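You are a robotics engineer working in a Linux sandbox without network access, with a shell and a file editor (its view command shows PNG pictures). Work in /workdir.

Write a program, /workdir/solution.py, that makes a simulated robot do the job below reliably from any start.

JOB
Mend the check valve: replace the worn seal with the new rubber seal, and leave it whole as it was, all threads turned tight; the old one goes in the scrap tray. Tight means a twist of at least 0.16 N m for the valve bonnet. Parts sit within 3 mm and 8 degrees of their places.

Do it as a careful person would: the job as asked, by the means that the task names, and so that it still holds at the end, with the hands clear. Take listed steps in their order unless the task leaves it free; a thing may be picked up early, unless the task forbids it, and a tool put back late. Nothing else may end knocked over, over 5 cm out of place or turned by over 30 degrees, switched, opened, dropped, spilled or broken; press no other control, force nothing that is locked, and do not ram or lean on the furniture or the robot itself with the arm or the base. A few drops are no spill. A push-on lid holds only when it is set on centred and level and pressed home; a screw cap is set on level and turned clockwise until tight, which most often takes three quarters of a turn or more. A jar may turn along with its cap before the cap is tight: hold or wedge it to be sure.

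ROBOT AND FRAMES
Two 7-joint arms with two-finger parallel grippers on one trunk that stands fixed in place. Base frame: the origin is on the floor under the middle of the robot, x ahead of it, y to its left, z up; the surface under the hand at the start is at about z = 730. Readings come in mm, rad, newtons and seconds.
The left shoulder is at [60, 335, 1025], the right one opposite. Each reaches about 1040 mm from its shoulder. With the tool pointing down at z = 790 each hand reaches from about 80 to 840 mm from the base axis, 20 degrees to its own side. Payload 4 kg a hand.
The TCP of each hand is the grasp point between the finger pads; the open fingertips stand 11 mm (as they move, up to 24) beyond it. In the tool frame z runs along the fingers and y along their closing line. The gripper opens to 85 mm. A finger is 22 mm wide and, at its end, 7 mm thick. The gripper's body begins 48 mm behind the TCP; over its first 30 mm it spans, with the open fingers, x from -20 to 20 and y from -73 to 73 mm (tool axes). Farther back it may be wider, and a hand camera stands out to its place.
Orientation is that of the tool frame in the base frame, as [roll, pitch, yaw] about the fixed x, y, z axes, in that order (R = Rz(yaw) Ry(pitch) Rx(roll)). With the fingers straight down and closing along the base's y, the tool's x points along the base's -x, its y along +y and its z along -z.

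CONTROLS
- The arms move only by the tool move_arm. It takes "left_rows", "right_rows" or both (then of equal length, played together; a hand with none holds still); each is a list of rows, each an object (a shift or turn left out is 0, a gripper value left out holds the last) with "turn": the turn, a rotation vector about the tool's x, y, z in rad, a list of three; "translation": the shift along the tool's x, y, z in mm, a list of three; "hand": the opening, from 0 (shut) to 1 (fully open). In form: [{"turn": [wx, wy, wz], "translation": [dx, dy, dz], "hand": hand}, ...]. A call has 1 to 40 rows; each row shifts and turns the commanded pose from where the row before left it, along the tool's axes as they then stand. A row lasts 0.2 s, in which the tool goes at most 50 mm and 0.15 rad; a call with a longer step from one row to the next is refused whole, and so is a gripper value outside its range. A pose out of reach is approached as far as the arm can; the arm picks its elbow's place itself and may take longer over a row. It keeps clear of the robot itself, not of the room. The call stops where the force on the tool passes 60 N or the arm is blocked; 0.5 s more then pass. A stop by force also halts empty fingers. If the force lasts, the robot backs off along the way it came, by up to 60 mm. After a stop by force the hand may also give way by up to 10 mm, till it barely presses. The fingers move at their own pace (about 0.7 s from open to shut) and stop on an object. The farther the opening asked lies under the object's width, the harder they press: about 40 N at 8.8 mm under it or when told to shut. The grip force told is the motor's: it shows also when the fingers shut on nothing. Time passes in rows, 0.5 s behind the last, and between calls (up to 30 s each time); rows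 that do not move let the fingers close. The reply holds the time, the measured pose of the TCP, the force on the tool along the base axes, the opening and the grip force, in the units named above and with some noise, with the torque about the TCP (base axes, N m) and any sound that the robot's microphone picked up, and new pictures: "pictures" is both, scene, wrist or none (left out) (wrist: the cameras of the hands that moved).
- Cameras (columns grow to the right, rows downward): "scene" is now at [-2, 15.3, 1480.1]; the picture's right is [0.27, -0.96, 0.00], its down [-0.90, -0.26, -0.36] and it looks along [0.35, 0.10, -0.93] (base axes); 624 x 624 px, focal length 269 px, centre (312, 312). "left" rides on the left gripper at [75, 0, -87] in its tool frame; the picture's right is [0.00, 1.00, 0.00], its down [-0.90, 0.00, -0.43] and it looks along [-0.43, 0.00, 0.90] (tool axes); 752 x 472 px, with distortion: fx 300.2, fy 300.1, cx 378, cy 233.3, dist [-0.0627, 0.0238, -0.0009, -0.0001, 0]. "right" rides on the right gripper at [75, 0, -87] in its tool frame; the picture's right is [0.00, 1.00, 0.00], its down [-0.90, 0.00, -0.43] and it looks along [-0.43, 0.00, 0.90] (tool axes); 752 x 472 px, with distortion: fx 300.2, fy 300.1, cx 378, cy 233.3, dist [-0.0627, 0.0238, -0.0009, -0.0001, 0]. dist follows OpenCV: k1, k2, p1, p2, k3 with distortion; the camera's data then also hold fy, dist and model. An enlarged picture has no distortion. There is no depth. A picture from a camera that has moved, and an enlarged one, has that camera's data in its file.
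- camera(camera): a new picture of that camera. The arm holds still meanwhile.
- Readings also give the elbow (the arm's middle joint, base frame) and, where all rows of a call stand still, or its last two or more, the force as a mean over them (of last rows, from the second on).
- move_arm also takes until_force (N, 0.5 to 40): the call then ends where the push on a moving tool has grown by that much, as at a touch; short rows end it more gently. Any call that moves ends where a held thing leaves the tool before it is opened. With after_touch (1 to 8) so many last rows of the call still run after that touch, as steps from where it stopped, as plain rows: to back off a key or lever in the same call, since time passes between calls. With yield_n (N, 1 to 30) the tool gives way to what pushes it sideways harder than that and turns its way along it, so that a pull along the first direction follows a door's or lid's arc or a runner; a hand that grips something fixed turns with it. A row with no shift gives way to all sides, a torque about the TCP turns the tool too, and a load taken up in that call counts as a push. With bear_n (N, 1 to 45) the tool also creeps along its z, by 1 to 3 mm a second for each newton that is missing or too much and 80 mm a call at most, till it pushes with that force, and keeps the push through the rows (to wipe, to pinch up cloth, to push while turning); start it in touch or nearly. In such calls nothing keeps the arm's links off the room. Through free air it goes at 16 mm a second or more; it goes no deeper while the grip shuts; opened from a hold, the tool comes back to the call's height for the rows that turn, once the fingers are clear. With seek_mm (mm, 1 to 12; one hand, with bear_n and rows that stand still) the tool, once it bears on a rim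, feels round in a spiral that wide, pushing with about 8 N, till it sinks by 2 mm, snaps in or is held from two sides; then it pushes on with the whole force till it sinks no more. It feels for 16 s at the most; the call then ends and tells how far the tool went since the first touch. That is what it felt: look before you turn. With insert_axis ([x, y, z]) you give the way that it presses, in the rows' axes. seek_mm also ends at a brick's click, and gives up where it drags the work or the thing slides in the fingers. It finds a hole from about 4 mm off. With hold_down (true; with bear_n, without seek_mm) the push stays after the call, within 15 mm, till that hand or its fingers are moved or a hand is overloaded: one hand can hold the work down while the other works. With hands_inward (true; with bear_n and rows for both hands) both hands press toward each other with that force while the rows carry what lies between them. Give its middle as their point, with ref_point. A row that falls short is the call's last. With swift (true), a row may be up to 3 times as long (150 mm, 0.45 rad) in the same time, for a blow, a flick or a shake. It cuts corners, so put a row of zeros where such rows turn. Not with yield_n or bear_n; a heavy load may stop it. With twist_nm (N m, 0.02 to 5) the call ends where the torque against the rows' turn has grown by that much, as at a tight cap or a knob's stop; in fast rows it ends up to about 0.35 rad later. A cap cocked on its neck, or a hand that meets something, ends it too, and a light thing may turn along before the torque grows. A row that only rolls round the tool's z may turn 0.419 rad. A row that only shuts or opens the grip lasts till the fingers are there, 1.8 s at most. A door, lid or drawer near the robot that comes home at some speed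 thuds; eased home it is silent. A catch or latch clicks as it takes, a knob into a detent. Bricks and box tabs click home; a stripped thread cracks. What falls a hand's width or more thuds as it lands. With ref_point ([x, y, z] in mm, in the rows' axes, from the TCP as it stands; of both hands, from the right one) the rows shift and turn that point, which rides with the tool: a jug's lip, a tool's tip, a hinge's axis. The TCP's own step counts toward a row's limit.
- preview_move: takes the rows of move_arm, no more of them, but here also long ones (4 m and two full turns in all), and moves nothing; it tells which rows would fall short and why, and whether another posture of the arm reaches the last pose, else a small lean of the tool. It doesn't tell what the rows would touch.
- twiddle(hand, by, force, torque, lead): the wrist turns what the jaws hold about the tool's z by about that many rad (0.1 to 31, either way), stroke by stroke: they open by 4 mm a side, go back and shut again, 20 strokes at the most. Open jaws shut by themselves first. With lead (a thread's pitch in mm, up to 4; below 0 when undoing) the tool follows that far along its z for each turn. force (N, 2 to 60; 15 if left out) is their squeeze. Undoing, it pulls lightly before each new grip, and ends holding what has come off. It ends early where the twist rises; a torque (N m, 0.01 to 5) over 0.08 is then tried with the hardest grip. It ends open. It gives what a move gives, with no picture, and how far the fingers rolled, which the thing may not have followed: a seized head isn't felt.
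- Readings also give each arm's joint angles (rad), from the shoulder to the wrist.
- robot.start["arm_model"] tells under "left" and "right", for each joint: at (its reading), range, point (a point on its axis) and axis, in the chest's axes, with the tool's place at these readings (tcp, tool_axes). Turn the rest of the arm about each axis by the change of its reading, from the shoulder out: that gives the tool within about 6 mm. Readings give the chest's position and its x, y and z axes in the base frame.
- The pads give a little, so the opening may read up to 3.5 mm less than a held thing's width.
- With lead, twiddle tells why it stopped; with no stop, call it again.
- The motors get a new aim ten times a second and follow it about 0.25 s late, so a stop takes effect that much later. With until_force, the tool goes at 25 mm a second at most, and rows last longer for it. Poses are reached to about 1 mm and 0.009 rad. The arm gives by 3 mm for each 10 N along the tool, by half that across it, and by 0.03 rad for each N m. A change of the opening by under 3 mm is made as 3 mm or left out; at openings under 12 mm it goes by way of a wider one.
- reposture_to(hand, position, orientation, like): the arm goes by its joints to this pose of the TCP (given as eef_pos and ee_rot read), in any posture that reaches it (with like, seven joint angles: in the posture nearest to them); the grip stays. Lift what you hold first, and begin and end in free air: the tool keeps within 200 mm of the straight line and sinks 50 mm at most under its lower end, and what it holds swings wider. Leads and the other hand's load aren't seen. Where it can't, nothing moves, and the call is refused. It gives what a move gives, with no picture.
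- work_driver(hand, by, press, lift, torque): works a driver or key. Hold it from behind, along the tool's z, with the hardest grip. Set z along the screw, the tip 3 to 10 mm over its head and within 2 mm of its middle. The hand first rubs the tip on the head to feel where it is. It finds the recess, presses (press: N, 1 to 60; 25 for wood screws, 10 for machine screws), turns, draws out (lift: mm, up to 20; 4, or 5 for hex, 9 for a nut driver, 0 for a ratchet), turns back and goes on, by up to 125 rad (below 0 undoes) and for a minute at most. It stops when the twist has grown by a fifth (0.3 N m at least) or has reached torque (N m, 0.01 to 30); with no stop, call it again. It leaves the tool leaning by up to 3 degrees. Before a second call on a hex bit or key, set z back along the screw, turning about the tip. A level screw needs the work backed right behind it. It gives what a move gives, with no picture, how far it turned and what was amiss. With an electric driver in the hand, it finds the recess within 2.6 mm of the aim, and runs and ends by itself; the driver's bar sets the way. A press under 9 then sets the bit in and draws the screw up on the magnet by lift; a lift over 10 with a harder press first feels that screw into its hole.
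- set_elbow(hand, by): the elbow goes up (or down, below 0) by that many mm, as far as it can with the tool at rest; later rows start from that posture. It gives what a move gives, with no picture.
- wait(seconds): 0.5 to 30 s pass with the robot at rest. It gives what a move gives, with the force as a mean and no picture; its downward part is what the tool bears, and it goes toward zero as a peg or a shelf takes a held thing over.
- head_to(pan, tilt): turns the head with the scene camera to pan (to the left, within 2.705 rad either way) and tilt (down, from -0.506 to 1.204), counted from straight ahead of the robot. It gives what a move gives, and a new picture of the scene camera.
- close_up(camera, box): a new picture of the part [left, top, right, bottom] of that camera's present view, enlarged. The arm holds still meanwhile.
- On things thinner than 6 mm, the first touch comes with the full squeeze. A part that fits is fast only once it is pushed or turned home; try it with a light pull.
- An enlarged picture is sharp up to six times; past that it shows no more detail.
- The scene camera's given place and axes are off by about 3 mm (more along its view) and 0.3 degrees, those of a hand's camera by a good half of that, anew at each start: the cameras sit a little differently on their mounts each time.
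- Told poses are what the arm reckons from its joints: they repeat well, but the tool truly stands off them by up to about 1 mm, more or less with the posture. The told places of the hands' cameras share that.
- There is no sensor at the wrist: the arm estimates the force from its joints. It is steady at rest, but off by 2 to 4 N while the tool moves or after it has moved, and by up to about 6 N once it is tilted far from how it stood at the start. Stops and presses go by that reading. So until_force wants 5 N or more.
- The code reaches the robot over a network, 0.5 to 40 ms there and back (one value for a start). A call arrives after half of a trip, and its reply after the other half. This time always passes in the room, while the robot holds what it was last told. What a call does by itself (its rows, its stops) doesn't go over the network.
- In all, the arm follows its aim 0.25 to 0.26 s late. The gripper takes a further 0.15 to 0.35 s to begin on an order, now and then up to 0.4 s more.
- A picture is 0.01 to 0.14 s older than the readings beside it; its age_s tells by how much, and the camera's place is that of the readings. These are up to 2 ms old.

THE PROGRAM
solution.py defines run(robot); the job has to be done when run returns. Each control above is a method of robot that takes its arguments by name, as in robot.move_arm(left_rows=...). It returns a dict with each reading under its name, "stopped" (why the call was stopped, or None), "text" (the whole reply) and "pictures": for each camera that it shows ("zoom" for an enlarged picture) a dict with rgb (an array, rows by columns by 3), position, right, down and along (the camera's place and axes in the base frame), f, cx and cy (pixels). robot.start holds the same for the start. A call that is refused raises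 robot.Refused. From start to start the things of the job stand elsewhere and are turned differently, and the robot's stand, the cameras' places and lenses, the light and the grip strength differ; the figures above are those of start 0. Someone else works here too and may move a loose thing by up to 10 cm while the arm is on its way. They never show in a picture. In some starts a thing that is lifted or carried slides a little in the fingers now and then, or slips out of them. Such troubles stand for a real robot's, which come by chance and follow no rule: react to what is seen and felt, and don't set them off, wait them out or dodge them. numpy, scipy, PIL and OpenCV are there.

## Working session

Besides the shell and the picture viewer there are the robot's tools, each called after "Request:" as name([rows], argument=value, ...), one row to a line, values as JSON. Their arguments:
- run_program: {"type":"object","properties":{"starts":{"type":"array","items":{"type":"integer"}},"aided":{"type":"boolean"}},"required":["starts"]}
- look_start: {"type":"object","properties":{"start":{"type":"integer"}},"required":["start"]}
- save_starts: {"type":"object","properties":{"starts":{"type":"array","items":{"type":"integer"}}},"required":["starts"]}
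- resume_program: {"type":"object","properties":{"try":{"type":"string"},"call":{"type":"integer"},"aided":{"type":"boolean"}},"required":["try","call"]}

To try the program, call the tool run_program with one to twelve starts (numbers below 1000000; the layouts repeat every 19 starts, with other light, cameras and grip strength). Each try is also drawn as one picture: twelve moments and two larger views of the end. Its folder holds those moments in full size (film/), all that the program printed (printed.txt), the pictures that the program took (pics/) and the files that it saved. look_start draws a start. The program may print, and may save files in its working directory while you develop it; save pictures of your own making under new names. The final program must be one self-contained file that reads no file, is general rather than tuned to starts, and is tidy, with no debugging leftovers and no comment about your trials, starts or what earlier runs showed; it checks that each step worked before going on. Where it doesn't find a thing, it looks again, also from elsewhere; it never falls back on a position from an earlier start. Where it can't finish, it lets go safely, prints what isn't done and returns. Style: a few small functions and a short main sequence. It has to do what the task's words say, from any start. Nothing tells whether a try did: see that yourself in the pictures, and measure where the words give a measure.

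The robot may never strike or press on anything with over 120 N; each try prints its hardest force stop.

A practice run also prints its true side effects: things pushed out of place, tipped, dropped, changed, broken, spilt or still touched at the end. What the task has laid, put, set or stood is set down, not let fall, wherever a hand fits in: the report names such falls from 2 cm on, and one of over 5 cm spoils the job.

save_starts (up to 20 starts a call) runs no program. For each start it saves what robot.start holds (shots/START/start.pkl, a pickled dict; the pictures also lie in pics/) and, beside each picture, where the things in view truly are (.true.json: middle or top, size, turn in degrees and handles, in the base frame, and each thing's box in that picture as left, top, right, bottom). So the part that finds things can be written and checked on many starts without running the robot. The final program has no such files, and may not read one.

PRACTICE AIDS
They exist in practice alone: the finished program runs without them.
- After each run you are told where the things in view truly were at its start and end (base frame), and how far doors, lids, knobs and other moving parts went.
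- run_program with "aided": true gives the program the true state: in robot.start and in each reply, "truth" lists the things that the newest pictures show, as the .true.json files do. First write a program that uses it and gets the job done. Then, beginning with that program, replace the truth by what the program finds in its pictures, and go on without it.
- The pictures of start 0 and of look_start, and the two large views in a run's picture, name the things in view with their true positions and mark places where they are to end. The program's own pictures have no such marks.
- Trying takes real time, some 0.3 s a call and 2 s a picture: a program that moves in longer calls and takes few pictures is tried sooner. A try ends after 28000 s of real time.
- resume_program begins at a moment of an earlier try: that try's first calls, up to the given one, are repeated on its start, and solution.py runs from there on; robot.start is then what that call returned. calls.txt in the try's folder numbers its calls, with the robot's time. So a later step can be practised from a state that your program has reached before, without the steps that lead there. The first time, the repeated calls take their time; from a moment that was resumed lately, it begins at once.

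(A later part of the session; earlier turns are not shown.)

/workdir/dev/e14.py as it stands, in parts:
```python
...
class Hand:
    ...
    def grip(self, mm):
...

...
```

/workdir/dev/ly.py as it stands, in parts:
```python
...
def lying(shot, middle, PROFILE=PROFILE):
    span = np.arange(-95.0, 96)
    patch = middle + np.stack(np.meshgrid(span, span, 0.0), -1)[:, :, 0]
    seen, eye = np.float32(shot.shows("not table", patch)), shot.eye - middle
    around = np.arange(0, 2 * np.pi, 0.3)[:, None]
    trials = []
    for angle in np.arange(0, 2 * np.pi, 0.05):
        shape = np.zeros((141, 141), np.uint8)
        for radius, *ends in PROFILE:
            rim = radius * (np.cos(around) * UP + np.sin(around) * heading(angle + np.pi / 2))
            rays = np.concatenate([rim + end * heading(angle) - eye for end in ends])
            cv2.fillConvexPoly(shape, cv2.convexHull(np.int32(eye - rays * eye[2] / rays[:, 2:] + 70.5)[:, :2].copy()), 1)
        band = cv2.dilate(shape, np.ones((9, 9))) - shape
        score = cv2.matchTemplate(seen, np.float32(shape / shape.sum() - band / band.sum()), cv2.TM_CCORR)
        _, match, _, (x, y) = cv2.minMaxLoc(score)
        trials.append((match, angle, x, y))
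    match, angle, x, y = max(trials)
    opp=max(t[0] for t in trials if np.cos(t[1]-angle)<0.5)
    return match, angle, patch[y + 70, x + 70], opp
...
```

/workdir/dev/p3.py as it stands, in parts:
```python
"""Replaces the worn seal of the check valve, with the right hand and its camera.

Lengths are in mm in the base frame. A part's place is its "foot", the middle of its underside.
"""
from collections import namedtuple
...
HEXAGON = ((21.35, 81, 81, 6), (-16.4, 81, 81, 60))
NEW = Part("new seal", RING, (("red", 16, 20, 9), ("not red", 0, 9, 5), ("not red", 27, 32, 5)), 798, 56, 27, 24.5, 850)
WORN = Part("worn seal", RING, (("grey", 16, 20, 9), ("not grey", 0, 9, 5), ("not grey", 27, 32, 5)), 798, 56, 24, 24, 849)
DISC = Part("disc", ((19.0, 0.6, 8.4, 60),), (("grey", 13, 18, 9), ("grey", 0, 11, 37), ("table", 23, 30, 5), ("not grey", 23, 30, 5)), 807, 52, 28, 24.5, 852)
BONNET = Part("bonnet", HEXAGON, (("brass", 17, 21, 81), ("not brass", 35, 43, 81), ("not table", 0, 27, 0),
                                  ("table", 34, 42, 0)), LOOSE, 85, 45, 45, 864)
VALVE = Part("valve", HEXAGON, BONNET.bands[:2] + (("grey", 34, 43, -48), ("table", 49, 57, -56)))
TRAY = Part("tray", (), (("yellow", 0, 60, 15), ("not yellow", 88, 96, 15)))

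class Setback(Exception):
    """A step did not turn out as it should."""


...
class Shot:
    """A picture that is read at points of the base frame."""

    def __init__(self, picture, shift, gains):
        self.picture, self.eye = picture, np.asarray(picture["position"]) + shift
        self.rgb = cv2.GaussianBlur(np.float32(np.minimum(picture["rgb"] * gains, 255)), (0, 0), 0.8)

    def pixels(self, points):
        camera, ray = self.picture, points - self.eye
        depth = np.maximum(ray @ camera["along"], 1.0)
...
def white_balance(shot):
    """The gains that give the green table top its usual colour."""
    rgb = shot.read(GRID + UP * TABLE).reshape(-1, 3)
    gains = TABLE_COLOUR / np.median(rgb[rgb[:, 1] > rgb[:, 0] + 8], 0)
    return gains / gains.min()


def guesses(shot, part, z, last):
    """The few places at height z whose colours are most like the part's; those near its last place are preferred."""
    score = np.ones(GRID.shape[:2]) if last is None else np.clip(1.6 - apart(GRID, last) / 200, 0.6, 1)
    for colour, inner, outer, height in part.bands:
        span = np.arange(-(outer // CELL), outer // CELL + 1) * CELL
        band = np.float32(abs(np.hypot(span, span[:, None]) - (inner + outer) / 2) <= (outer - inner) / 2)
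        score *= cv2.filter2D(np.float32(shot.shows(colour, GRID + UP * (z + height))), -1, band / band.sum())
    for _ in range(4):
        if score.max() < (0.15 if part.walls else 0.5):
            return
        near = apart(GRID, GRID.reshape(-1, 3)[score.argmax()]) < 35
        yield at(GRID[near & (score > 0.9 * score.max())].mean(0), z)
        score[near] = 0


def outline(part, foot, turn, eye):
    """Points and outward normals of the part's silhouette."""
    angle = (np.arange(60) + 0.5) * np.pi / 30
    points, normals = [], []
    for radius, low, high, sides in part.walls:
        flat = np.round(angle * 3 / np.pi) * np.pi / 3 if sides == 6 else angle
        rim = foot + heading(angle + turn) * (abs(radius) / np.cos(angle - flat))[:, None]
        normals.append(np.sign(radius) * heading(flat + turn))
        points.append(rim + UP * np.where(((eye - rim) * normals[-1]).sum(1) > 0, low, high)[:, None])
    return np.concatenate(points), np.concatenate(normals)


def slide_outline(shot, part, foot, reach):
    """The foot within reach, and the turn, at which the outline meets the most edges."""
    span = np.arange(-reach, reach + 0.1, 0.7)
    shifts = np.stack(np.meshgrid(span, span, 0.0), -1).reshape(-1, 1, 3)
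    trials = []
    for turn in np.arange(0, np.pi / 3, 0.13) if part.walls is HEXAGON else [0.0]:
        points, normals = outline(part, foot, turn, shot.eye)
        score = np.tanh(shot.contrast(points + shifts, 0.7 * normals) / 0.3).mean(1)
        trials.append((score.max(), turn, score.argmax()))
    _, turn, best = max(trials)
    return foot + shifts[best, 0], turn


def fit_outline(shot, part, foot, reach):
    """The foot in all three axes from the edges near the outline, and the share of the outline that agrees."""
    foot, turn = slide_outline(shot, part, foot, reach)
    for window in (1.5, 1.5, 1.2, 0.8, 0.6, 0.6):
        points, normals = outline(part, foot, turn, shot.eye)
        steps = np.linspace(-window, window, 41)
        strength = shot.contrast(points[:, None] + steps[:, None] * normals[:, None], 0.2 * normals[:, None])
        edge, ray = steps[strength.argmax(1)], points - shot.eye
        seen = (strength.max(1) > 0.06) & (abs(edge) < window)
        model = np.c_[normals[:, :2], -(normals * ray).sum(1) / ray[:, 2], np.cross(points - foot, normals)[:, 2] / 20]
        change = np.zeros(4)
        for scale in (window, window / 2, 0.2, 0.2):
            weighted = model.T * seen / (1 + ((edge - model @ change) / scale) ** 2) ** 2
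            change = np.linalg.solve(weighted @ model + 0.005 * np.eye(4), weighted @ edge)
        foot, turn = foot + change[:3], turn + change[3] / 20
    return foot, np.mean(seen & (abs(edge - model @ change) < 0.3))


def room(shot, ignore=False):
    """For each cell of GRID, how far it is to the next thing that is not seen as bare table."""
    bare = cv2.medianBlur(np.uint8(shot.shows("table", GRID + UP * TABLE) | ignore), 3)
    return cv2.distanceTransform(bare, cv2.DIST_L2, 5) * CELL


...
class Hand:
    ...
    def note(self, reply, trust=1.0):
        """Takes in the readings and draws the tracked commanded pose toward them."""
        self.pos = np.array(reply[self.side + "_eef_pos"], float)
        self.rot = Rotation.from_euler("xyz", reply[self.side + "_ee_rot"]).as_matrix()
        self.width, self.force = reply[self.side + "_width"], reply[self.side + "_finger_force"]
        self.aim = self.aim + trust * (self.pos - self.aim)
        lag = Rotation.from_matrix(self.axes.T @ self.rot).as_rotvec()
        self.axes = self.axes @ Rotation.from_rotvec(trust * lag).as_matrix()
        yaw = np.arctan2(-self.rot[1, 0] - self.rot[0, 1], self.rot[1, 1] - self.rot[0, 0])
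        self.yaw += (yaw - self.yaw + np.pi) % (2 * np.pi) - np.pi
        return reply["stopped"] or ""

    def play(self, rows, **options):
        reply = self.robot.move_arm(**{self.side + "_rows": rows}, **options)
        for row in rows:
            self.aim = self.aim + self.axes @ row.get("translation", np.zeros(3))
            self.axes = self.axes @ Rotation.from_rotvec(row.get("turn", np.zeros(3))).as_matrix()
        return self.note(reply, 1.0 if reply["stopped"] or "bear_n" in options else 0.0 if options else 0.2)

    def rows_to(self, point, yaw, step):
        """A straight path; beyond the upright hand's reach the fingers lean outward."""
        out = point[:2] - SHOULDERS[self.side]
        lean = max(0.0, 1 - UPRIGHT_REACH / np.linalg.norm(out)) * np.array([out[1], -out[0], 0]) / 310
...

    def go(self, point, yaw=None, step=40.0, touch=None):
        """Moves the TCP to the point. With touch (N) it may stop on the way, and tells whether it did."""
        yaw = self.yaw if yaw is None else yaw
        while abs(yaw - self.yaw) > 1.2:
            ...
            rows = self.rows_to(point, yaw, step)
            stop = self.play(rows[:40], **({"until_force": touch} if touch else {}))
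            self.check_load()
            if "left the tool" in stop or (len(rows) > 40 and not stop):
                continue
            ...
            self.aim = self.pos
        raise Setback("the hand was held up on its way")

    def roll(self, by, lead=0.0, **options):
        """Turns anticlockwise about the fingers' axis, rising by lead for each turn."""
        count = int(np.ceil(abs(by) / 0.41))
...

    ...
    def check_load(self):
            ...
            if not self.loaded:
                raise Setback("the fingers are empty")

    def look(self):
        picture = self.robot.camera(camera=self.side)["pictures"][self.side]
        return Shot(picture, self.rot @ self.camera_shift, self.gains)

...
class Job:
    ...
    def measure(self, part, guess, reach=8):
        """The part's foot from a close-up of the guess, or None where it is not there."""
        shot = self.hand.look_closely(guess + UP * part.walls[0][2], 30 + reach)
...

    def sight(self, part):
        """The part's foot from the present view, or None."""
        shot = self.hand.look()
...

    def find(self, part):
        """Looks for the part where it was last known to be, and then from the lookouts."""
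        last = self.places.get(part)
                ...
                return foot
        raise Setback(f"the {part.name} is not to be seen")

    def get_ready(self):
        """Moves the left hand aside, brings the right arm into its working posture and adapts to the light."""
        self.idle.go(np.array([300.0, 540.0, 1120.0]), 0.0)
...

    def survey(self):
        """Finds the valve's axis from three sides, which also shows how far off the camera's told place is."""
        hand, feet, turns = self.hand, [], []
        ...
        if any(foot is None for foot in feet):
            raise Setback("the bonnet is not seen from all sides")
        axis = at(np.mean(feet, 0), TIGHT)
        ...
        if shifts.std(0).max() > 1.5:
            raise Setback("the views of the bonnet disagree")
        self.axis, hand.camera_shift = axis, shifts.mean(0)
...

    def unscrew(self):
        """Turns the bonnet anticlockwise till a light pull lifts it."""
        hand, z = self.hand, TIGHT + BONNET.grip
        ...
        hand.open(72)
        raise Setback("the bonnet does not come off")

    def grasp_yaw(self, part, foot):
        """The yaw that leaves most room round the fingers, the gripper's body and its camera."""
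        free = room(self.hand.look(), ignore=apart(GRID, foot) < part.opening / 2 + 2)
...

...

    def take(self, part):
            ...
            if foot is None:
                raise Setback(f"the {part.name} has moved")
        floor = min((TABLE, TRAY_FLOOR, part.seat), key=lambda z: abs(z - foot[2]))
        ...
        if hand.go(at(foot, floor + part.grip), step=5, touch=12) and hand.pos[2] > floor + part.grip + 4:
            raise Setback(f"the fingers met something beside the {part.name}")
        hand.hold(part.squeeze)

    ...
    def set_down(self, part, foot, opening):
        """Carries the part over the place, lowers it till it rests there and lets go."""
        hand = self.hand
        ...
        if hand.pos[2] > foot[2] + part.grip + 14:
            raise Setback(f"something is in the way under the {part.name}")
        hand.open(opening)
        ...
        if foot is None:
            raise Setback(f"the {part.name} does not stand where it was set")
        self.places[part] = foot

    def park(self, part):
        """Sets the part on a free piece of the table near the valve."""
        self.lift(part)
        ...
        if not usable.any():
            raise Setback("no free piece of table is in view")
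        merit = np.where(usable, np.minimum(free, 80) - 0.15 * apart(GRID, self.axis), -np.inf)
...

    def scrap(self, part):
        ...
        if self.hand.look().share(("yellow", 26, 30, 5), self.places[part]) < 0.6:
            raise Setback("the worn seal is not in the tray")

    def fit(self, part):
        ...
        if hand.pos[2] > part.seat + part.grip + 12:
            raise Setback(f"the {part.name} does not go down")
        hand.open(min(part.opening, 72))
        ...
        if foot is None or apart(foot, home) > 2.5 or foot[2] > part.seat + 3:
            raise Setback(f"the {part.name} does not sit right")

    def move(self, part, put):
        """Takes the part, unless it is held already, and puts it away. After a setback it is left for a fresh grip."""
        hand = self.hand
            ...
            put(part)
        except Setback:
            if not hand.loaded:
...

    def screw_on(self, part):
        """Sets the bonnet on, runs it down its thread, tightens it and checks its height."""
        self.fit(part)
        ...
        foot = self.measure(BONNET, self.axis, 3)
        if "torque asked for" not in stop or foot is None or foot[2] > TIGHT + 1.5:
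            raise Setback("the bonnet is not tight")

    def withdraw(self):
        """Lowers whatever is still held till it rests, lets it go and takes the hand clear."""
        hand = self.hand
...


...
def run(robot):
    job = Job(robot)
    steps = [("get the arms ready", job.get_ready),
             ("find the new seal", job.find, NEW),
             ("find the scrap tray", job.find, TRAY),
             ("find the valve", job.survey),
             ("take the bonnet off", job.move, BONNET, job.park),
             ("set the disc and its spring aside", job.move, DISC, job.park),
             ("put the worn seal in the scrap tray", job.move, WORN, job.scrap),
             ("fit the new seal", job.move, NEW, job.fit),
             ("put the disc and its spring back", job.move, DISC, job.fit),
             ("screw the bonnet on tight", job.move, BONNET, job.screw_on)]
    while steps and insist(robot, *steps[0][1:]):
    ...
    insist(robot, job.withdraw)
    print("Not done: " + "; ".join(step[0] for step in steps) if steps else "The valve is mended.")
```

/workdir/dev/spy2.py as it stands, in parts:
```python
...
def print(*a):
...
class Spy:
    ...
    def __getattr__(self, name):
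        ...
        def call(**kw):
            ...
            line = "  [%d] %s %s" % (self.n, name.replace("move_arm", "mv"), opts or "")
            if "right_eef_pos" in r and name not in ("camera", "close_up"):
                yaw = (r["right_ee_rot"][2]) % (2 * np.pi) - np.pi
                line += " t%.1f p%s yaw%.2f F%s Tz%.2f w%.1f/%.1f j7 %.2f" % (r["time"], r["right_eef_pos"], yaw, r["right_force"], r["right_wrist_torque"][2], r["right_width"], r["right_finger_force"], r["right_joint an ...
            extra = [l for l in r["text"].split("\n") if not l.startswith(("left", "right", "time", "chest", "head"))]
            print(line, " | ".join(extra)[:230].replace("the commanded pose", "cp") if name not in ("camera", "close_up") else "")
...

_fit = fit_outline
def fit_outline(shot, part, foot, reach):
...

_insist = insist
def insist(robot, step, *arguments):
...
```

```bash
cd /workdir/dev && cat > p4.py <<'E'
"""Replaces the worn seal of the check valve, with the right hand and its camera.

Lengths are in mm in the base frame. A part's place is its "foot", the middle of its underside.
"""
from collections import namedtuple

import cv2
import numpy as np
from scipy.spatial.transform import Rotation

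TABLE, TRAY_FLOOR, TRAVEL = 730.0, 734.0, 912.0
TIGHT, LOOSE, LEAD = 786.0, 793.0, 2.3  # the bonnet's foot at both ends of its thread, and its rise for each turn
STROKE = 4 * np.pi / 3
LOOKOUTS = np.array([[430.0, -50, 1080], [330, -50, 1080], [430, -260, 1080], [430, 110, 1080], [520, -50, 1080]])
ASIDE = np.array([300.0, 540.0, 1120.0])
POSTURE = [0.3, 0.4, -0.5, 1.45, 0.2, 1.35, 2.3]  # leaves the right shoulder and wrist room to turn
SHOULDERS = {"left": np.array([60.0, 335.0, 1025.0]), "right": np.array([60.0, -335.0, 1025.0])}
UPRIGHT_REACH = 680.0
TABLE_COLOUR = np.array([126.0, 164.0, 139.0])
UP = np.array([0.0, 0.0, 1.0])
CELL = 2.0
GRID = np.stack(np.meshgrid(np.arange(120, 760, CELL), np.arange(-560, 480, CELL), 0.0, indexing="ij"), -1)[:, :, 0]

# walls: (radius, below 0 for a bore; lower edge; upper edge; sides) of the outlines that are fitted.
# bands: (colour, inner radius, outer radius, height) of the rings of colour that are searched for.
# seat, hover, clear: its foot's height in the valve, for the last look above it, and to pass over it.
# opening, squeeze: what the jaws are asked for, to go round it and to hold it.
# grip, look: the TCP's height over its foot, to hold it and to see it. slide: how far it can slide and still be held.
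Part = namedtuple("Part", "name walls bands seat hover clear opening squeeze grip look slide", defaults=[None] * 8)
RING = ((21.0, 0.9, 8.1, 60),)
HEXAGON = ((21.35, 81, 81, 6), (-16.4, 81, 81, 60))
BRASS_TOP = (("brass", 17, 21, 81), ("not brass", 35, 43, 81))
NEW = Part("new seal", RING, (("red", 16, 20, 9), ("not red", 0, 9, 5), ("not red", 27, 32, 5)),
           seat=798, hover=812, clear=850, opening=56, squeeze=27, grip=24.5, look=76, slide=10)
WORN = Part("worn seal", RING, (("grey", 16, 20, 9), ("not grey", 0, 9, 5), ("not grey", 27, 32, 5)),
            seat=798, clear=849, opening=56, squeeze=24, grip=24, look=76, slide=10)
DISC = Part("disc", ((19.0, 0.6, 8.4, 60),),
            (("grey", 13, 18, 9), ("grey", 0, 11, 37), ("table", 23, 30, 5), ("not grey", 23, 30, 5)),
            seat=807, hover=844, clear=852, opening=52, squeeze=28, grip=24.5, look=76, slide=10)
BONNET = Part("bonnet", HEXAGON, BRASS_TOP + (("not table", 0, 27, 0), ("table", 34, 42, 0)),
              seat=LOOSE, hover=870, clear=874, opening=85, squeeze=45, grip=45, look=120, slide=26)
VALVE = Part("valve", HEXAGON, BRASS_TOP + (("grey", 34, 43, -48), ("table", 49, 57, -56)))
TRAY = Part("scrap tray", (), (("yellow", 0, 60, 15), ("not yellow", 88, 96, 15)))
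FALLEN = Part("fallen bonnet", (), (("brass", 0, 26, 29), ("not brass", 54, 62, 29)))
PROFILE = ((29.0, 40.5, -20.0), (23.5, -20.0, -40.5))  # the bonnet's radius from and to, from its middle to its foot


class Setback(Exception):
    """A step did not turn out as it should."""


def at(place, z):
    return np.array([place[0], place[1], z], float)


def apart(a, b):
    return np.linalg.norm((a - b)[..., :2], axis=-1)


def heading(angle):
    return np.stack([np.cos(angle), np.sin(angle), 0 * angle], -1)


# ---------------------------------------------------------------- seeing

class Shot:
    """A picture that is read at points of the base frame."""

    def __init__(self, picture, shift, gains):
        self.picture, self.eye = picture, np.asarray(picture["position"]) + shift
        self.rgb = cv2.GaussianBlur(np.float32(np.minimum(picture["rgb"] * gains, 255)), (0, 0), 0.8)

    def pixels(self, points):
        camera, ray = self.picture, points - self.eye
        depth = np.maximum(ray @ camera["along"], 1.0)
        x, y = ray @ camera["right"] / depth, ray @ camera["down"] / depth
        k1, k2, p1, p2, k3 = camera.get("dist", np.zeros(5))
        r2 = x * x + y * y
        gain = 1 + r2 * (k1 + r2 * (k2 + r2 * k3))
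        u = camera["cx"] + camera["f"] * (x * gain + 2 * p1 * x * y + p2 * (r2 + 2 * x * x))
        v = camera["cy"] + camera.get("fy", camera["f"]) * (y * gain + p1 * (r2 + 2 * y * y) + 2 * p2 * x * y)
        return np.float32(u), np.float32(v)

    def read(self, points):
        return cv2.remap(self.rgb, *self.pixels(points), cv2.INTER_LINEAR, borderValue=[np.nan] * 3)

    def shows(self, colour, points):
        r, g, b = np.moveaxis(self.read(points), -1, 0)
        total = r + g + b + 10
        red, yellow = (r - g) / total, (g - b) / total
        mask = {"table": (red < -0.012) & (yellow - red > 0.035) & (yellow < 0.11) & (total > 130),
                "red": (red > 0.2) & (yellow < 0.1),
                "brass": (yellow > 0.09) & (red < 1.35 * yellow),
                "yellow": (yellow > 0.16) & (red > -0.03) & (red < 0.28),
                "grey": (red > -0.025) & (red < 0.08) & (abs(yellow) < 0.1)}[colour.split()[-1]]
        return ~mask if colour.startswith("not") else mask

    def share(self, band, foot):
        colour, inner, outer, height = band
        ring = np.linspace(inner, outer, 5)[:, None, None] * heading(np.arange(0, 2 * np.pi, 0.1))
        return self.shows(colour, foot + UP * height + ring).mean()

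    def contrast(self, points, across):
        a, b = np.log(self.read(points + across) + 25), np.log(self.read(points - across) + 25)
        return np.nan_to_num(np.linalg.norm(a - b, axis=-1))


def white_balance(shot):
    """The gains that give the green table top its usual colour."""
    rgb = shot.read(GRID + UP * TABLE).reshape(-1, 3)
    gains = TABLE_COLOUR / np.median(rgb[rgb[:, 1] > rgb[:, 0] + 8], 0)
    return gains / gains.min()


def guesses(shot, part, z, last=None):
    """The few places at height z whose colours are most like the part's; those near its last place are preferred."""
    score = np.ones(GRID.shape[:2]) if last is None else np.clip(1.6 - apart(GRID, last) / 200, 0.6, 1)
    for colour, inner, outer, height in part.bands:
        span = np.arange(-(outer // CELL), outer // CELL + 1) * CELL
        band = np.float32(abs(np.hypot(span, span[:, None]) - (inner + outer) / 2) <= (outer - inner) / 2)
        score *= cv2.filter2D(np.float32(shot.shows(colour, GRID + UP * (z + height))), -1, band / band.sum())
    for _ in range(4):
        if score.max() < (0.15 if part.walls else 0.5):
            return
        near = apart(GRID, GRID.reshape(-1, 3)[score.argmax()]) < 35
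        yield at(GRID[near & (score > 0.9 * score.max())].mean(0), z)
        score[near] = 0


def outline(part, foot, turn, eye):
    """Points and outward normals of the part's silhouette."""
    angle = (np.arange(60) + 0.5) * np.pi / 30
    points, normals = [], []
    for radius, low, high, sides in part.walls:
        flat = np.round(angle * 3 / np.pi) * np.pi / 3 if sides == 6 else angle
        rim = foot + heading(angle + turn) * (abs(radius) / np.cos(angle - flat))[:, None]
        normals.append(np.sign(radius) * heading(flat + turn))
        points.append(rim + UP * np.where(((eye - rim) * normals[-1]).sum(1) > 0, low, high)[:, None])
    return np.concatenate(points), np.concatenate(normals)


def slide_outline(shot, part, foot, reach):
    """The foot within reach, and the turn, at which the outline meets the most edges."""
    span = np.arange(-reach, reach + 0.1, 0.7)
    shifts = np.stack(np.meshgrid(span, span, 0.0), -1).reshape(-1, 1, 3)
    trials = []
    for turn in np.arange(0, np.pi / 3, 0.13) if part.walls is HEXAGON else [0.0]:
        points, normals = outline(part, foot, turn, shot.eye)
        score = np.tanh(shot.contrast(points + shifts, 0.7 * normals) / 0.3).mean(1)
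        trials.append((score.max(), turn, score.argmax()))
    _, turn, best = max(trials)
    return foot + shifts[best, 0], turn


def fit_outline(shot, part, foot, reach):
    """The foot in all three axes from the edges near the outline, and the share of the outline that agrees."""
    foot, turn = slide_outline(shot, part, foot, reach)
    for window in (1.5, 1.5, 1.2, 0.8, 0.6, 0.6):
        points, normals = outline(part, foot, turn, shot.eye)
        steps = np.linspace(-window, window, 41)
        strength = shot.contrast(points[:, None] + steps[:, None] * normals[:, None], 0.2 * normals[:, None])
        edge, ray = steps[strength.argmax(1)], points - shot.eye
        seen = (strength.max(1) > 0.06) & (abs(edge) < window)
        model = np.c_[normals[:, :2], -(normals * ray).sum(1) / ray[:, 2], np.cross(points - foot, normals)[:, 2] / 20]
        change = np.zeros(4)
        for scale in (window, window / 2, 0.2, 0.2):
            weighted = model.T * seen / (1 + ((edge - model @ change) / scale) ** 2) ** 2
            change = np.linalg.solve(weighted @ model + 0.005 * np.eye(4), weighted @ edge)
        foot, turn = foot + change[:3], turn + change[3] / 20
    return foot, np.mean(seen & (abs(edge - model @ change) < 0.3))


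def fit_fallen(shot, guess):
    """How well a bonnet on its side matches near the guess, the heading of its foot, and its middle."""
    span, around = np.arange(-95.0, 96.0), np.arange(0, 2 * np.pi, 0.3)[:, None]
    middle = at(guess, TABLE + PROFILE[0][0])
    patch = middle + np.stack(np.meshgrid(span, span, 0.0), -1)[:, :, 0]
    seen, eye, trials = np.float32(shot.shows("not table", patch)), shot.eye - middle, []
    for angle in np.arange(0, 2 * np.pi, 0.05):
        shape = np.zeros((141, 141), np.uint8)
        for radius, *ends in PROFILE:
            rim = radius * (np.cos(around) * UP + np.sin(around) * heading(angle + np.pi / 2))
            rays = np.concatenate([rim + end * heading(angle) - eye for end in ends])
            cv2.fillConvexPoly(shape, cv2.convexHull(np.int32(eye[:2] - rays[:, :2] * eye[2] / rays[:, 2:] + 70.5)), 1)
        border = cv2.dilate(shape, np.ones((9, 9))) - shape
        score = cv2.matchTemplate(seen, np.float32(shape / shape.sum() - border / border.sum()), cv2.TM_CCORR)
        _, match, _, (x, y) = cv2.minMaxLoc(score)
        trials.append((match, angle, patch[y + 70, x + 70]))
    return max(trials)


def coils(shot, foot):
    """How striped the picture is where the spring should stand on the disc."""
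    toward = np.arctan2(*(shot.eye - foot)[1::-1]) + np.linspace(-1, 1, 21)
    wall = foot + 11 * heading(toward) + UP * np.arange(12, 35, 0.5)[:, None, None]
    return np.mean(shot.contrast(wall, UP * 0.7) > 0.25)


def room(shot, ignore=False):
    """For each cell of GRID, how far it is to the next thing that is not seen as bare table."""
    bare = cv2.medianBlur(np.uint8(shot.shows("table", GRID + UP * TABLE) | ignore), 3)
    return cv2.distanceTransform(bare, cv2.DIST_L2, 5) * CELL


def free_spot(free, near, wanted):
    """A place on the table, within easy reach and close to near, with about the wanted room round it."""
    usable = (free > 55) & (GRID[..., 0] > 270) & (apart(GRID, SHOULDERS["right"]) < UPRIGHT_REACH)
    if not usable.any():
        raise Setback("no free piece of table is in view")
    merit = np.where(usable, np.minimum(free, wanted) - 0.15 * apart(GRID, near), -np.inf)
    return at(GRID.reshape(-1, 3)[merit.argmax()], TABLE)


# ---------------------------------------------------------------- moving

class Hand:
    """One arm. With the fingers down, yaw 0 closes them along y; a pitch leans the hand away from its camera."""

    def __init__(self, robot, side):
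        self.robot, self.side, self.yaw, self.loaded = robot, side, 0.0, False
        self.aim, self.axes = np.zeros(3), np.eye(3)
        self.camera_shift, self.gains = np.zeros(3), np.ones(3)
        self.note(robot.start)

    def note(self, reply, trust=1.0):
        """Takes in the readings and draws the tracked commanded pose toward them."""
        self.pos = np.array(reply[self.side + "_eef_pos"], float)
        self.rot = Rotation.from_euler("xyz", reply[self.side + "_ee_rot"]).as_matrix()
        self.width, self.force = reply[self.side + "_width"], reply[self.side + "_finger_force"]
        self.aim = self.aim + trust * (self.pos - self.aim)
        lag = Rotation.from_matrix(self.axes.T @ self.rot).as_rotvec()
        self.axes = self.axes @ Rotation.from_rotvec(trust * lag).as_matrix()
        yaw = np.arctan2(-self.rot[1, 0] - self.rot[0, 1], self.rot[1, 1] - self.rot[0, 0])
        self.yaw += (yaw - self.yaw + np.pi) % (2 * np.pi) - np.pi
        return reply["stopped"] or ""

    def play(self, rows, **options):
        reply = self.robot.move_arm(**{self.side + "_rows": rows}, **options)
        for row in rows:
            self.aim = self.aim + self.axes @ row.get("translation", np.zeros(3))
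            self.axes = self.axes @ Rotation.from_rotvec(row.get("turn", np.zeros(3))).as_matrix()
        return self.note(reply, 1.0 if reply["stopped"] or "bear_n" in options else 0.0 if options else 0.2)

    def rows_to(self, point, yaw, pitch, step):
        """A straight path; beyond the upright hand's reach the fingers lean outward."""
        shoulder = SHOULDERS[self.side]
        lean = max(0.0, 1 - UPRIGHT_REACH / apart(point, shoulder)) * np.cross(point - shoulder, UP) / 310
        axes = (Rotation.from_rotvec(lean) * Rotation.from_euler("yz", [np.pi + pitch, yaw])).as_matrix()
        turn, shift = Rotation.from_matrix(self.axes.T @ axes).as_rotvec(), self.axes.T @ (point - self.aim)
        count = int(np.ceil(max(np.linalg.norm(shift) / step, np.linalg.norm(turn) / 0.14, 1)))
        return [{"translation": Rotation.from_rotvec(-turn * i / count).apply(shift / count).tolist(),
                 "turn": (turn / count).tolist()} for i in range(count)]

    def go(self, point, yaw=None, pitch=0.0, step=40.0, touch=None):
        """Moves the TCP to the point. With touch (N) it may stop on the way, and tells whether it did."""
        yaw = self.yaw if yaw is None else yaw
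        while abs(yaw - self.yaw) > 1.2:
            self.roll(np.clip(yaw - self.yaw, -STROKE, STROKE))
        for _ in range(4):
            rows = self.rows_to(point, yaw, pitch, step)
            stop = self.play(rows[:40], **({"until_force": touch} if touch else {}))
            self.check_load()
            if "left the tool" in stop or (len(rows) > 40 and not stop):
                continue
            short = bool(stop) or np.linalg.norm(self.pos - point) > 3.5
            if touch or not short:
                return short
            if stop:
                break
            self.aim = self.pos
        raise Setback("the hand was held up on its way")

    def roll(self, by, lead=0.0, **options):
        """Turns anticlockwise about the fingers' axis, rising by lead for each turn."""
        count = int(np.ceil(abs(by) / 0.41))
        self.yaw += by / 2
        row = {"turn": [0, 0, -by / count], "translation": [0, 0, -lead * by / count / (2 * np.pi)]}
        return self.play([row] * count, **options)

    def open(self, width):
        self.loaded = False
        if abs(self.width - width) > 2:
            self.play([{"hand": width / 85}])

    def hold(self, width):
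        self.play([{"hand": width / 85}])
        self.loaded = True
        self.check_load()

    def check_load(self):
        if self.loaded and self.force < 2:
            self.play([{}] * 3)
            self.loaded = self.force >= 2
            if not self.loaded:
                raise Setback("the fingers are empty")

    def look(self):
        picture = self.robot.camera(camera=self.side)["pictures"][self.side]
        return Shot(picture, self.rot @ self.camera_shift, self.gains)

    def look_closely(self, point, radius):
        x, y, z = self.rot.T @ (point - self.pos) - [75, 0, -87]
        scale = 300 / max(0.903 * z - 0.43 * x, 1.0)
        half = np.clip(radius * scale, 40, 230)
        u = np.clip(378 + scale * y, half, 752 - half)
        v = np.clip(233 - scale * (0.903 * x + 0.43 * z), half, 472 - half)
        reply = self.robot.close_up(camera=self.side, box=[int(u - half), int(v - half), int(u + half), int(v + half)])
        return Shot(reply["pictures"]["zoom"], self.rot @ self.camera_shift, self.gains)


# ---------------------------------------------------------------- the job

class Job:
    def __init__(self, robot):
        self.robot, self.hand, self.idle = robot, Hand(robot, "right"), Hand(robot, "left")
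        self.axis, self.places, self.screwed_on = None, {}, True

    def in_valve(self, foot):
        return self.axis is not None and apart(foot, self.axis) < 20 and foot[2] > TIGHT - 10

    def measure(self, part, guess, reach=8):
        """The part's foot from a close-up of the guess, or None where it is not there."""
        shot = self.hand.look_closely(guess + UP * part.walls[0][2], 30 + reach)
        foot, agreement = max((fit_outline(shot, part, guess, r) for r in (1.4, reach)), key=lambda fit: fit[1])
        there = agreement > 0.45 and shot.share(part.bands[0], foot) > 0.35 and abs(foot[2] - guess[2]) < 12
        return foot if there else None

    def sight(self, part):
        """The part's foot from the present view, or None."""
        last = self.places.get(part)
        foot = self.measure(part, last) if last is not None and part.walls else None
        if foot is None:
            for guess in guesses(self.hand.look(), part, TIGHT if part is VALVE else TABLE, last):
                foot = self.measure(part, guess, 20) if part.walls else guess
                if foot is not None:
                    break
        return foot

    def find(self, part):
        """Looks for the part where it was last known to be, and then from the lookouts."""
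        views = [(at(self.places[part], TRAVEL), yaw) for yaw in (0.0, -1.2) if part in self.places]
        for view, yaw in views + [(view, 0.0) for view in LOOKOUTS]:
            self.hand.go(view, yaw)
            foot = self.sight(part)
            if foot is not None:
                self.places[part] = foot
                return foot
            if part is BONNET and self.stand_up():
                raise Setback("the bonnet had fallen over")
        raise Setback(f"the {part.name} is not to be seen")

    def get_ready(self):
        """Moves the left hand aside, brings the right arm into its working posture and adapts to the light."""
        self.idle.go(ASIDE, 0.0)
        self.hand.note(self.robot.reposture_to(hand="right", position=LOOKOUTS[0].tolist(),
                                               orientation=[np.pi, 0, np.pi], like=POSTURE))
        self.hand.gains = white_balance(self.hand.look())

    def survey(self):
        """Finds the valve's axis from three sides, which also shows how far off the camera's told place is."""
        hand, feet, turns = self.hand, [], []
        guess = self.find(VALVE)
        for yaw in (0.0, -STROKE / 2, -STROKE):
            hand.go(at(guess, TRAVEL), yaw)
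            feet.append(self.measure(VALVE, at(guess, TIGHT), 10))
            turns.append(hand.rot)
        if any(foot is None for foot in feet):
            raise Setback("the bonnet is not seen from all sides")
        axis = at(np.mean(feet, 0), TIGHT)
        shifts = np.array([turn.T @ (axis - foot) for foot, turn in zip(feet, turns)])
        if shifts.std(0).max() > 1.5:
            raise Setback("the views of the bonnet disagree")
        self.axis, hand.camera_shift = axis, shifts.mean(0)
        self.places.update({part: at(axis, part.seat) for part in (BONNET, DISC, WORN)})

    def unscrew(self):
        """Turns the bonnet anticlockwise till a light pull lifts it."""
        hand, z = self.hand, TIGHT + BONNET.grip
        for stroke in range(9):
            hand.open(72)
            hand.go(at(self.axis, z), -STROKE)
            hand.hold(BONNET.squeeze)
            hand.roll(STROKE, lead=LEAD)
            z = min(z + LEAD * STROKE / (2 * np.pi), LOOSE + BONNET.grip)
            if stroke >= 4 and not hand.go(at(self.axis, z + 9), step=4, touch=12):
                self.screwed_on = False
                return
        hand.open(72)
        raise Setback("the bonnet does not come off")

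    def stand_up(self):
        """If the bonnet is seen on its side, stands it on a free piece of the table. Tells whether it did."""
        hand, shot, lean = self.hand, self.hand.look(), 0.35
        fits = [fit_fallen(shot, guess) for guess in guesses(shot, FALLEN, TABLE, self.places[BONNET])]
        match, angle, middle = max(fits, key=lambda fit: fit[0], default=(0, 0, None))
        if match < 0.78:
            return False
        hand.go(at(middle, LOOKOUTS[0][2]), 0.0)
        spot = free_spot(room(hand.look(), ignore=apart(GRID, middle) < 60), middle, 110)
        hand.go(at(middle, TRAVEL))
        _, angle, middle = fit_fallen(hand.look(), middle)
        hand.go(at(middle, TRAVEL), (angle + 4.7) % (2 * np.pi) - 4.7)
        hand.go(middle + UP * 75, pitch=-lean)
        if hand.go(middle, pitch=-lean, step=5, touch=12) and hand.pos[2] > middle[2] + 12:
            raise Setback("the fingers met something beside the bonnet")
        hand.hold(BONNET.squeeze)
        hand.go(at(middle, TRAVEL), pitch=-lean, step=25)
        hand.go(at(spot, TRAVEL), step=25)
        hand.go(at(spot, TRAVEL), -np.pi / 2)
        hand.go(spot + UP * 75, pitch=np.pi / 2 - lean, step=25)
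        hand.go(spot + UP * 33, pitch=np.pi / 2 - lean, step=4, touch=8)
        hand.open(BONNET.opening)
        hand.go(at(spot, TRAVEL), pitch=np.pi / 2 - lean, step=25)
        return True

    def grasp_yaw(self, part, foot):
        """The yaw that leaves most room round the fingers, the gripper's body and its camera."""
        free = room(self.hand.look(), ignore=apart(GRID, foot) < part.opening / 2 + 2)
        tall = [self.axis] + [self.places[other] for other in (BONNET, DISC) if other is not part]

        def merit(yaw):
            side, front = heading(np.array([yaw + np.pi / 2, yaw + np.pi]))
            fingers = [foot + sign * side * (part.opening / 2 + out) + front * along
                       for sign in (-1, 1) for out in (4, 14) for along in (-11, 0, 11)]
            cells = np.round((np.array(fingers) - GRID[0, 0])[:, :2] / CELL).astype(int)
            body = foot + np.array([side * 40, side * 73, side * -40, side * -73, front * 50, front * 85])
            gaps = [free[tuple(cells.T)].min()] + [apart(body, thing).min() - 45 for thing in tall]
            return min(12, *gaps) - 2 * abs(yaw)
        return max(np.arange(-1.6, 1.01, 0.2), key=merit)

    def take(self, part):
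        hand = self.hand
        hand.open(part.opening)
        foot = self.find(part)
        if not self.in_valve(foot):
            hand.go(at(foot, TRAVEL))
            hand.go(at(foot, TRAVEL), self.grasp_yaw(part, foot))
        hand.go(foot + UP * part.look)
        foot = self.measure(part, foot)
        if foot is None:
            raise Setback(f"the {part.name} has moved")
        floor = next((z for z in (TABLE, TRAY_FLOOR, part.seat) if abs(z - foot[2]) < 2.5), foot[2])
        hand.go(at(foot, hand.aim[2]))
        if hand.go(at(foot, floor + part.grip), step=5, touch=12) and hand.pos[2] > floor + part.grip + 4:
            raise Setback(f"the fingers met something beside the {part.name}")
        hand.hold(part.squeeze)

    def carry(self, part, place):
        """Lifts the part high enough to pass over the valve and brings it over the place."""
        hand, height = self.hand, part.clear + part.grip
        hand.go(at(hand.aim, height), step=12 if self.in_valve(hand.pos) else 25)
        hand.go(at(place, height), 0.0, step=25)

    def let_go(self, part, foot, opening, reach):
        """Opens the fingers and rises. Gives the part's foot as it is then seen, or None."""
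        hand = self.hand
        hand.open(opening)
        hand.go(foot + UP * part.look)
        foot = self.measure(part, foot, reach)
        hand.go(at(hand.aim, TRAVEL))
        return foot

    def set_down(self, part, foot, opening):
        """Carries the part over the place, lowers it till it rests there and lets go."""
        hand = self.hand
        self.carry(part, foot)
        hand.go(foot + UP * (part.grip + 32), step=25)
        hand.go(foot + UP * (part.grip - 1), step=4, touch=8)
        if hand.pos[2] > foot[2] + part.grip + part.slide + 4:
            raise Setback(f"something is in the way under the {part.name}")
        foot = self.let_go(part, foot, opening, 12)
        if foot is None:
            raise Setback(f"the {part.name} does not stand where it was set")
        self.places[part] = foot

    def park(self, part):
        """Sets the part on a free piece of the table near the valve."""
        self.carry(part, self.axis - [70, 0, 0])
        self.set_down(part, free_spot(room(self.hand.look()), self.axis, 80), part.opening)

    def scrap(self, part):
        self.carry(part, self.places[TRAY])
        tray = self.sight(TRAY)
        self.places[TRAY] = self.find(TRAY) if tray is None else tray
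        self.set_down(part, at(self.places[TRAY], TRAY_FLOOR), 48)
        if self.hand.look().share(("yellow", 26, 30, 5), self.places[part]) < 0.5:
            raise Setback("the worn seal is not in the tray")

    def hold_offset(self, part):
        """From the held part's foot to the TCP, as the camera sees it: the part may have slid in the fingers."""
        for slid in range(0, part.slide, 10):
            foot = self.measure(part, self.hand.pos - UP * (part.grip + slid))
            if foot is not None:
                return self.hand.pos - foot
        return UP * part.grip

    def fit(self, part):
        """Centres the part over the valve, lowers it home and checks how it sits."""
        hand, home = self.hand, at(self.axis, part.seat)
        self.carry(part, home)
        hand.go(at(home, part.hover + part.grip), step=5, touch=10)
        target = home + self.hold_offset(part)
        hand.go(at(target, hand.aim[2]))
        hand.go(at(target, part.seat + part.grip - 6), step=4, touch=10)
        if hand.pos[2] > target[2] + 12:
            raise Setback(f"the {part.name} does not go down")
        foot = self.let_go(part, home, part.opening, 3)
        if foot is None or apart(foot, home) > 2.5 or foot[2] > part.seat + 3:
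            raise Setback(f"the {part.name} does not sit right")
        self.places[part] = home

    def check_spring(self):
        """The spring travels on the disc; it has to be there before the valve is closed."""
        foot = self.find(DISC)
        if not self.in_valve(foot) or coils(self.hand.look_closely(foot + UP * 23, 30), foot) < 0.2:
            raise Setback("the spring is not on the disc")

    def screw_on(self, part):
        """Sets the bonnet on, runs it down its thread, tightens it and checks its height."""
        self.fit(part)
        hand, z, self.screwed_on = self.hand, LOOSE + part.grip - 1, True
        for stroke in range(4):
            hand.open(72)
            hand.go(at(self.axis, z), 0.0)
            hand.hold(part.squeeze)
            z -= LEAD * STROKE / (2 * np.pi)
            if hand.roll(-STROKE, twist_nm=0.35, **({"lead": LEAD} if stroke else {"bear_n": 6})):
                break
        hand.open(72)
        hand.go(at(self.axis, TIGHT + part.grip + 1), -1.5)
        stop = hand.note(self.robot.twiddle(hand="right", by=6.0, force=40, torque=0.38, lead=LEAD))
        foot = self.let_go(part, self.axis, part.opening, 3)
        if "torque asked for" not in stop or foot is None or foot[2] > TIGHT + 1.5:
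            raise Setback("the bonnet is not tight")

    def move(self, part, put):
        """Takes the part, unless it is held already, and puts it away. After a setback it is left for a fresh grip."""
        hand = self.hand
        try:
            if self.screwed_on:
                self.unscrew()
            elif not hand.loaded:
                self.take(part)
            put(part)
        except Setback:
            if not hand.loaded:
                if hand.pos[2] < LOOKOUTS[0][2] - 50:
                    self.places[part] = at(hand.pos, part.seat if self.in_valve(hand.pos) else TABLE)
                hand.go(at(hand.pos, max(hand.pos[2], TRAVEL)), step=20)
            elif put != self.park:
                self.move(part, self.park)
            raise

    def withdraw(self):
        """Lowers whatever is still held till it rests, lets it go and takes the hand clear."""
        hand = self.hand
        if hand.loaded:
            hand.go(at(hand.aim, TABLE + WORN.grip), step=5, touch=8)
            hand.open(min(hand.width + 14, 85))
        hand.go(at(hand.pos, max(hand.pos[2], TRAVEL)))
        hand.go(LOOKOUTS[0], 0.0)


def insist(robot, step, *arguments):
    """Tries a step till it works, eight times at most."""
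    for _ in range(8):
        try:
            step(*arguments)
            return True
        except (Setback, robot.Refused) as setback:
            print("Setback:", setback)
    return False


def run(robot):
    job = Job(robot)
    steps = [("get the arms ready", job.get_ready),
             ("find the new seal", job.find, NEW),
             ("find the scrap tray", job.find, TRAY),
             ("find the valve", job.survey),
             ("take the bonnet off", job.move, BONNET, job.park),
             ("set the disc and its spring aside", job.move, DISC, job.park),
             ("put the worn seal in the scrap tray", job.move, WORN, job.scrap),
             ("fit the new seal", job.move, NEW, job.fit),
             ("put the disc back", job.move, DISC, job.fit),
             ("put the spring back", job.check_spring),
             ("screw the bonnet on tight", job.move, BONNET, job.screw_on)]
    while steps and insist(robot, *steps[0][1:]):
        steps.pop(0)
    insist(robot, job.withdraw)
    print("Not done: " + "; ".join(step[0] for step in steps) if steps else "The valve is mended.")
E
python3 - <<'E'
import re
s=open('/workdir/dev/spy2.py').read()
old=s[s.index("_fit = fit_outline"):s.index("_insist = insist")]
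new='''_fits = []
_fit = fit_outline
def fit_outline(shot, part, foot, reach):
    f, q = _fit(shot, part, foot, reach)
    _fits.append((q, len(_fits), f))
    if len(_fits) == 2:
        bq, _, bf = max(_fits, key=lambda t: t[0]); _fits.clear()
        print("      > fit", part.name, "guess [%.1f %.1f %.1f] -> [%.1f %.1f %.1f]" % (*foot, *bf), "q%.2f col%.2f" % (bq, shot.share(part.bands[0], bf)))
    return f, q

_coils, _fallen = coils, fit_fallen
def coils(shot, foot):
    c = _coils(shot, foot); print("      > coils %.2f" % c); return c
def fit_fallen(shot, guess):
    r = _fallen(shot, guess); print("      > fallen", guess.round(), "%.2f %.2f" % r[:2], r[2].round()); return r

'''
s=s.replace(old,new).replace('''yaw, r["right_force"]''','''yaw, r["right_force"]''')
s=s.replace('''            extra = [l''','''                if abs(r["right_ee_rot"][1]) > 0.25: line += " q%s rot%s" % (np.round(r["right_joint angles"], 2), r["right_ee_rot"])
            extra = [l''')
open('/workdir/dev/spy4.py','w').write(s)
E
cat > /workdir/dev/t_stand.py <<'E'


def run(robot):
    job = Job(robot)
    job.axis, job.screwed_on = np.array([510.4, -50.0, TIGHT]), False
    job.places = {BONNET: np.array([407., -132, 730]), DISC: at(job.axis, 807)}
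    job.hand.go(LOOKOUTS[0], 0.0)
    job.hand.gains = white_balance(job.hand.look())
    job.hand.camera_shift = np.array(SHIFT)
    insist(robot, job.check_spring)
    insist(robot, job.move, BONNET, job.screw_on)
    insist(robot, job.withdraw)
E
grep "fit valve" /workdir/runs/026_start100/log.txt
```

```text
      > fit valve guess [509. -50. 786.] -> [509.9 -49.8 787.9] q0.86 col1.00
      > fit valve guess [509.9 -49.8 786. ] -> [509.8 -49.7 787.5] q0.97 col1.00
      > fit valve guess [509.9 -49.8 786. ] -> [510.8 -49.8 788.1] q0.93 col1.00
      > fit valve guess [509.9 -49.8 786. ] -> [510.1 -50.3 788.4] q0.94 col1.00
```

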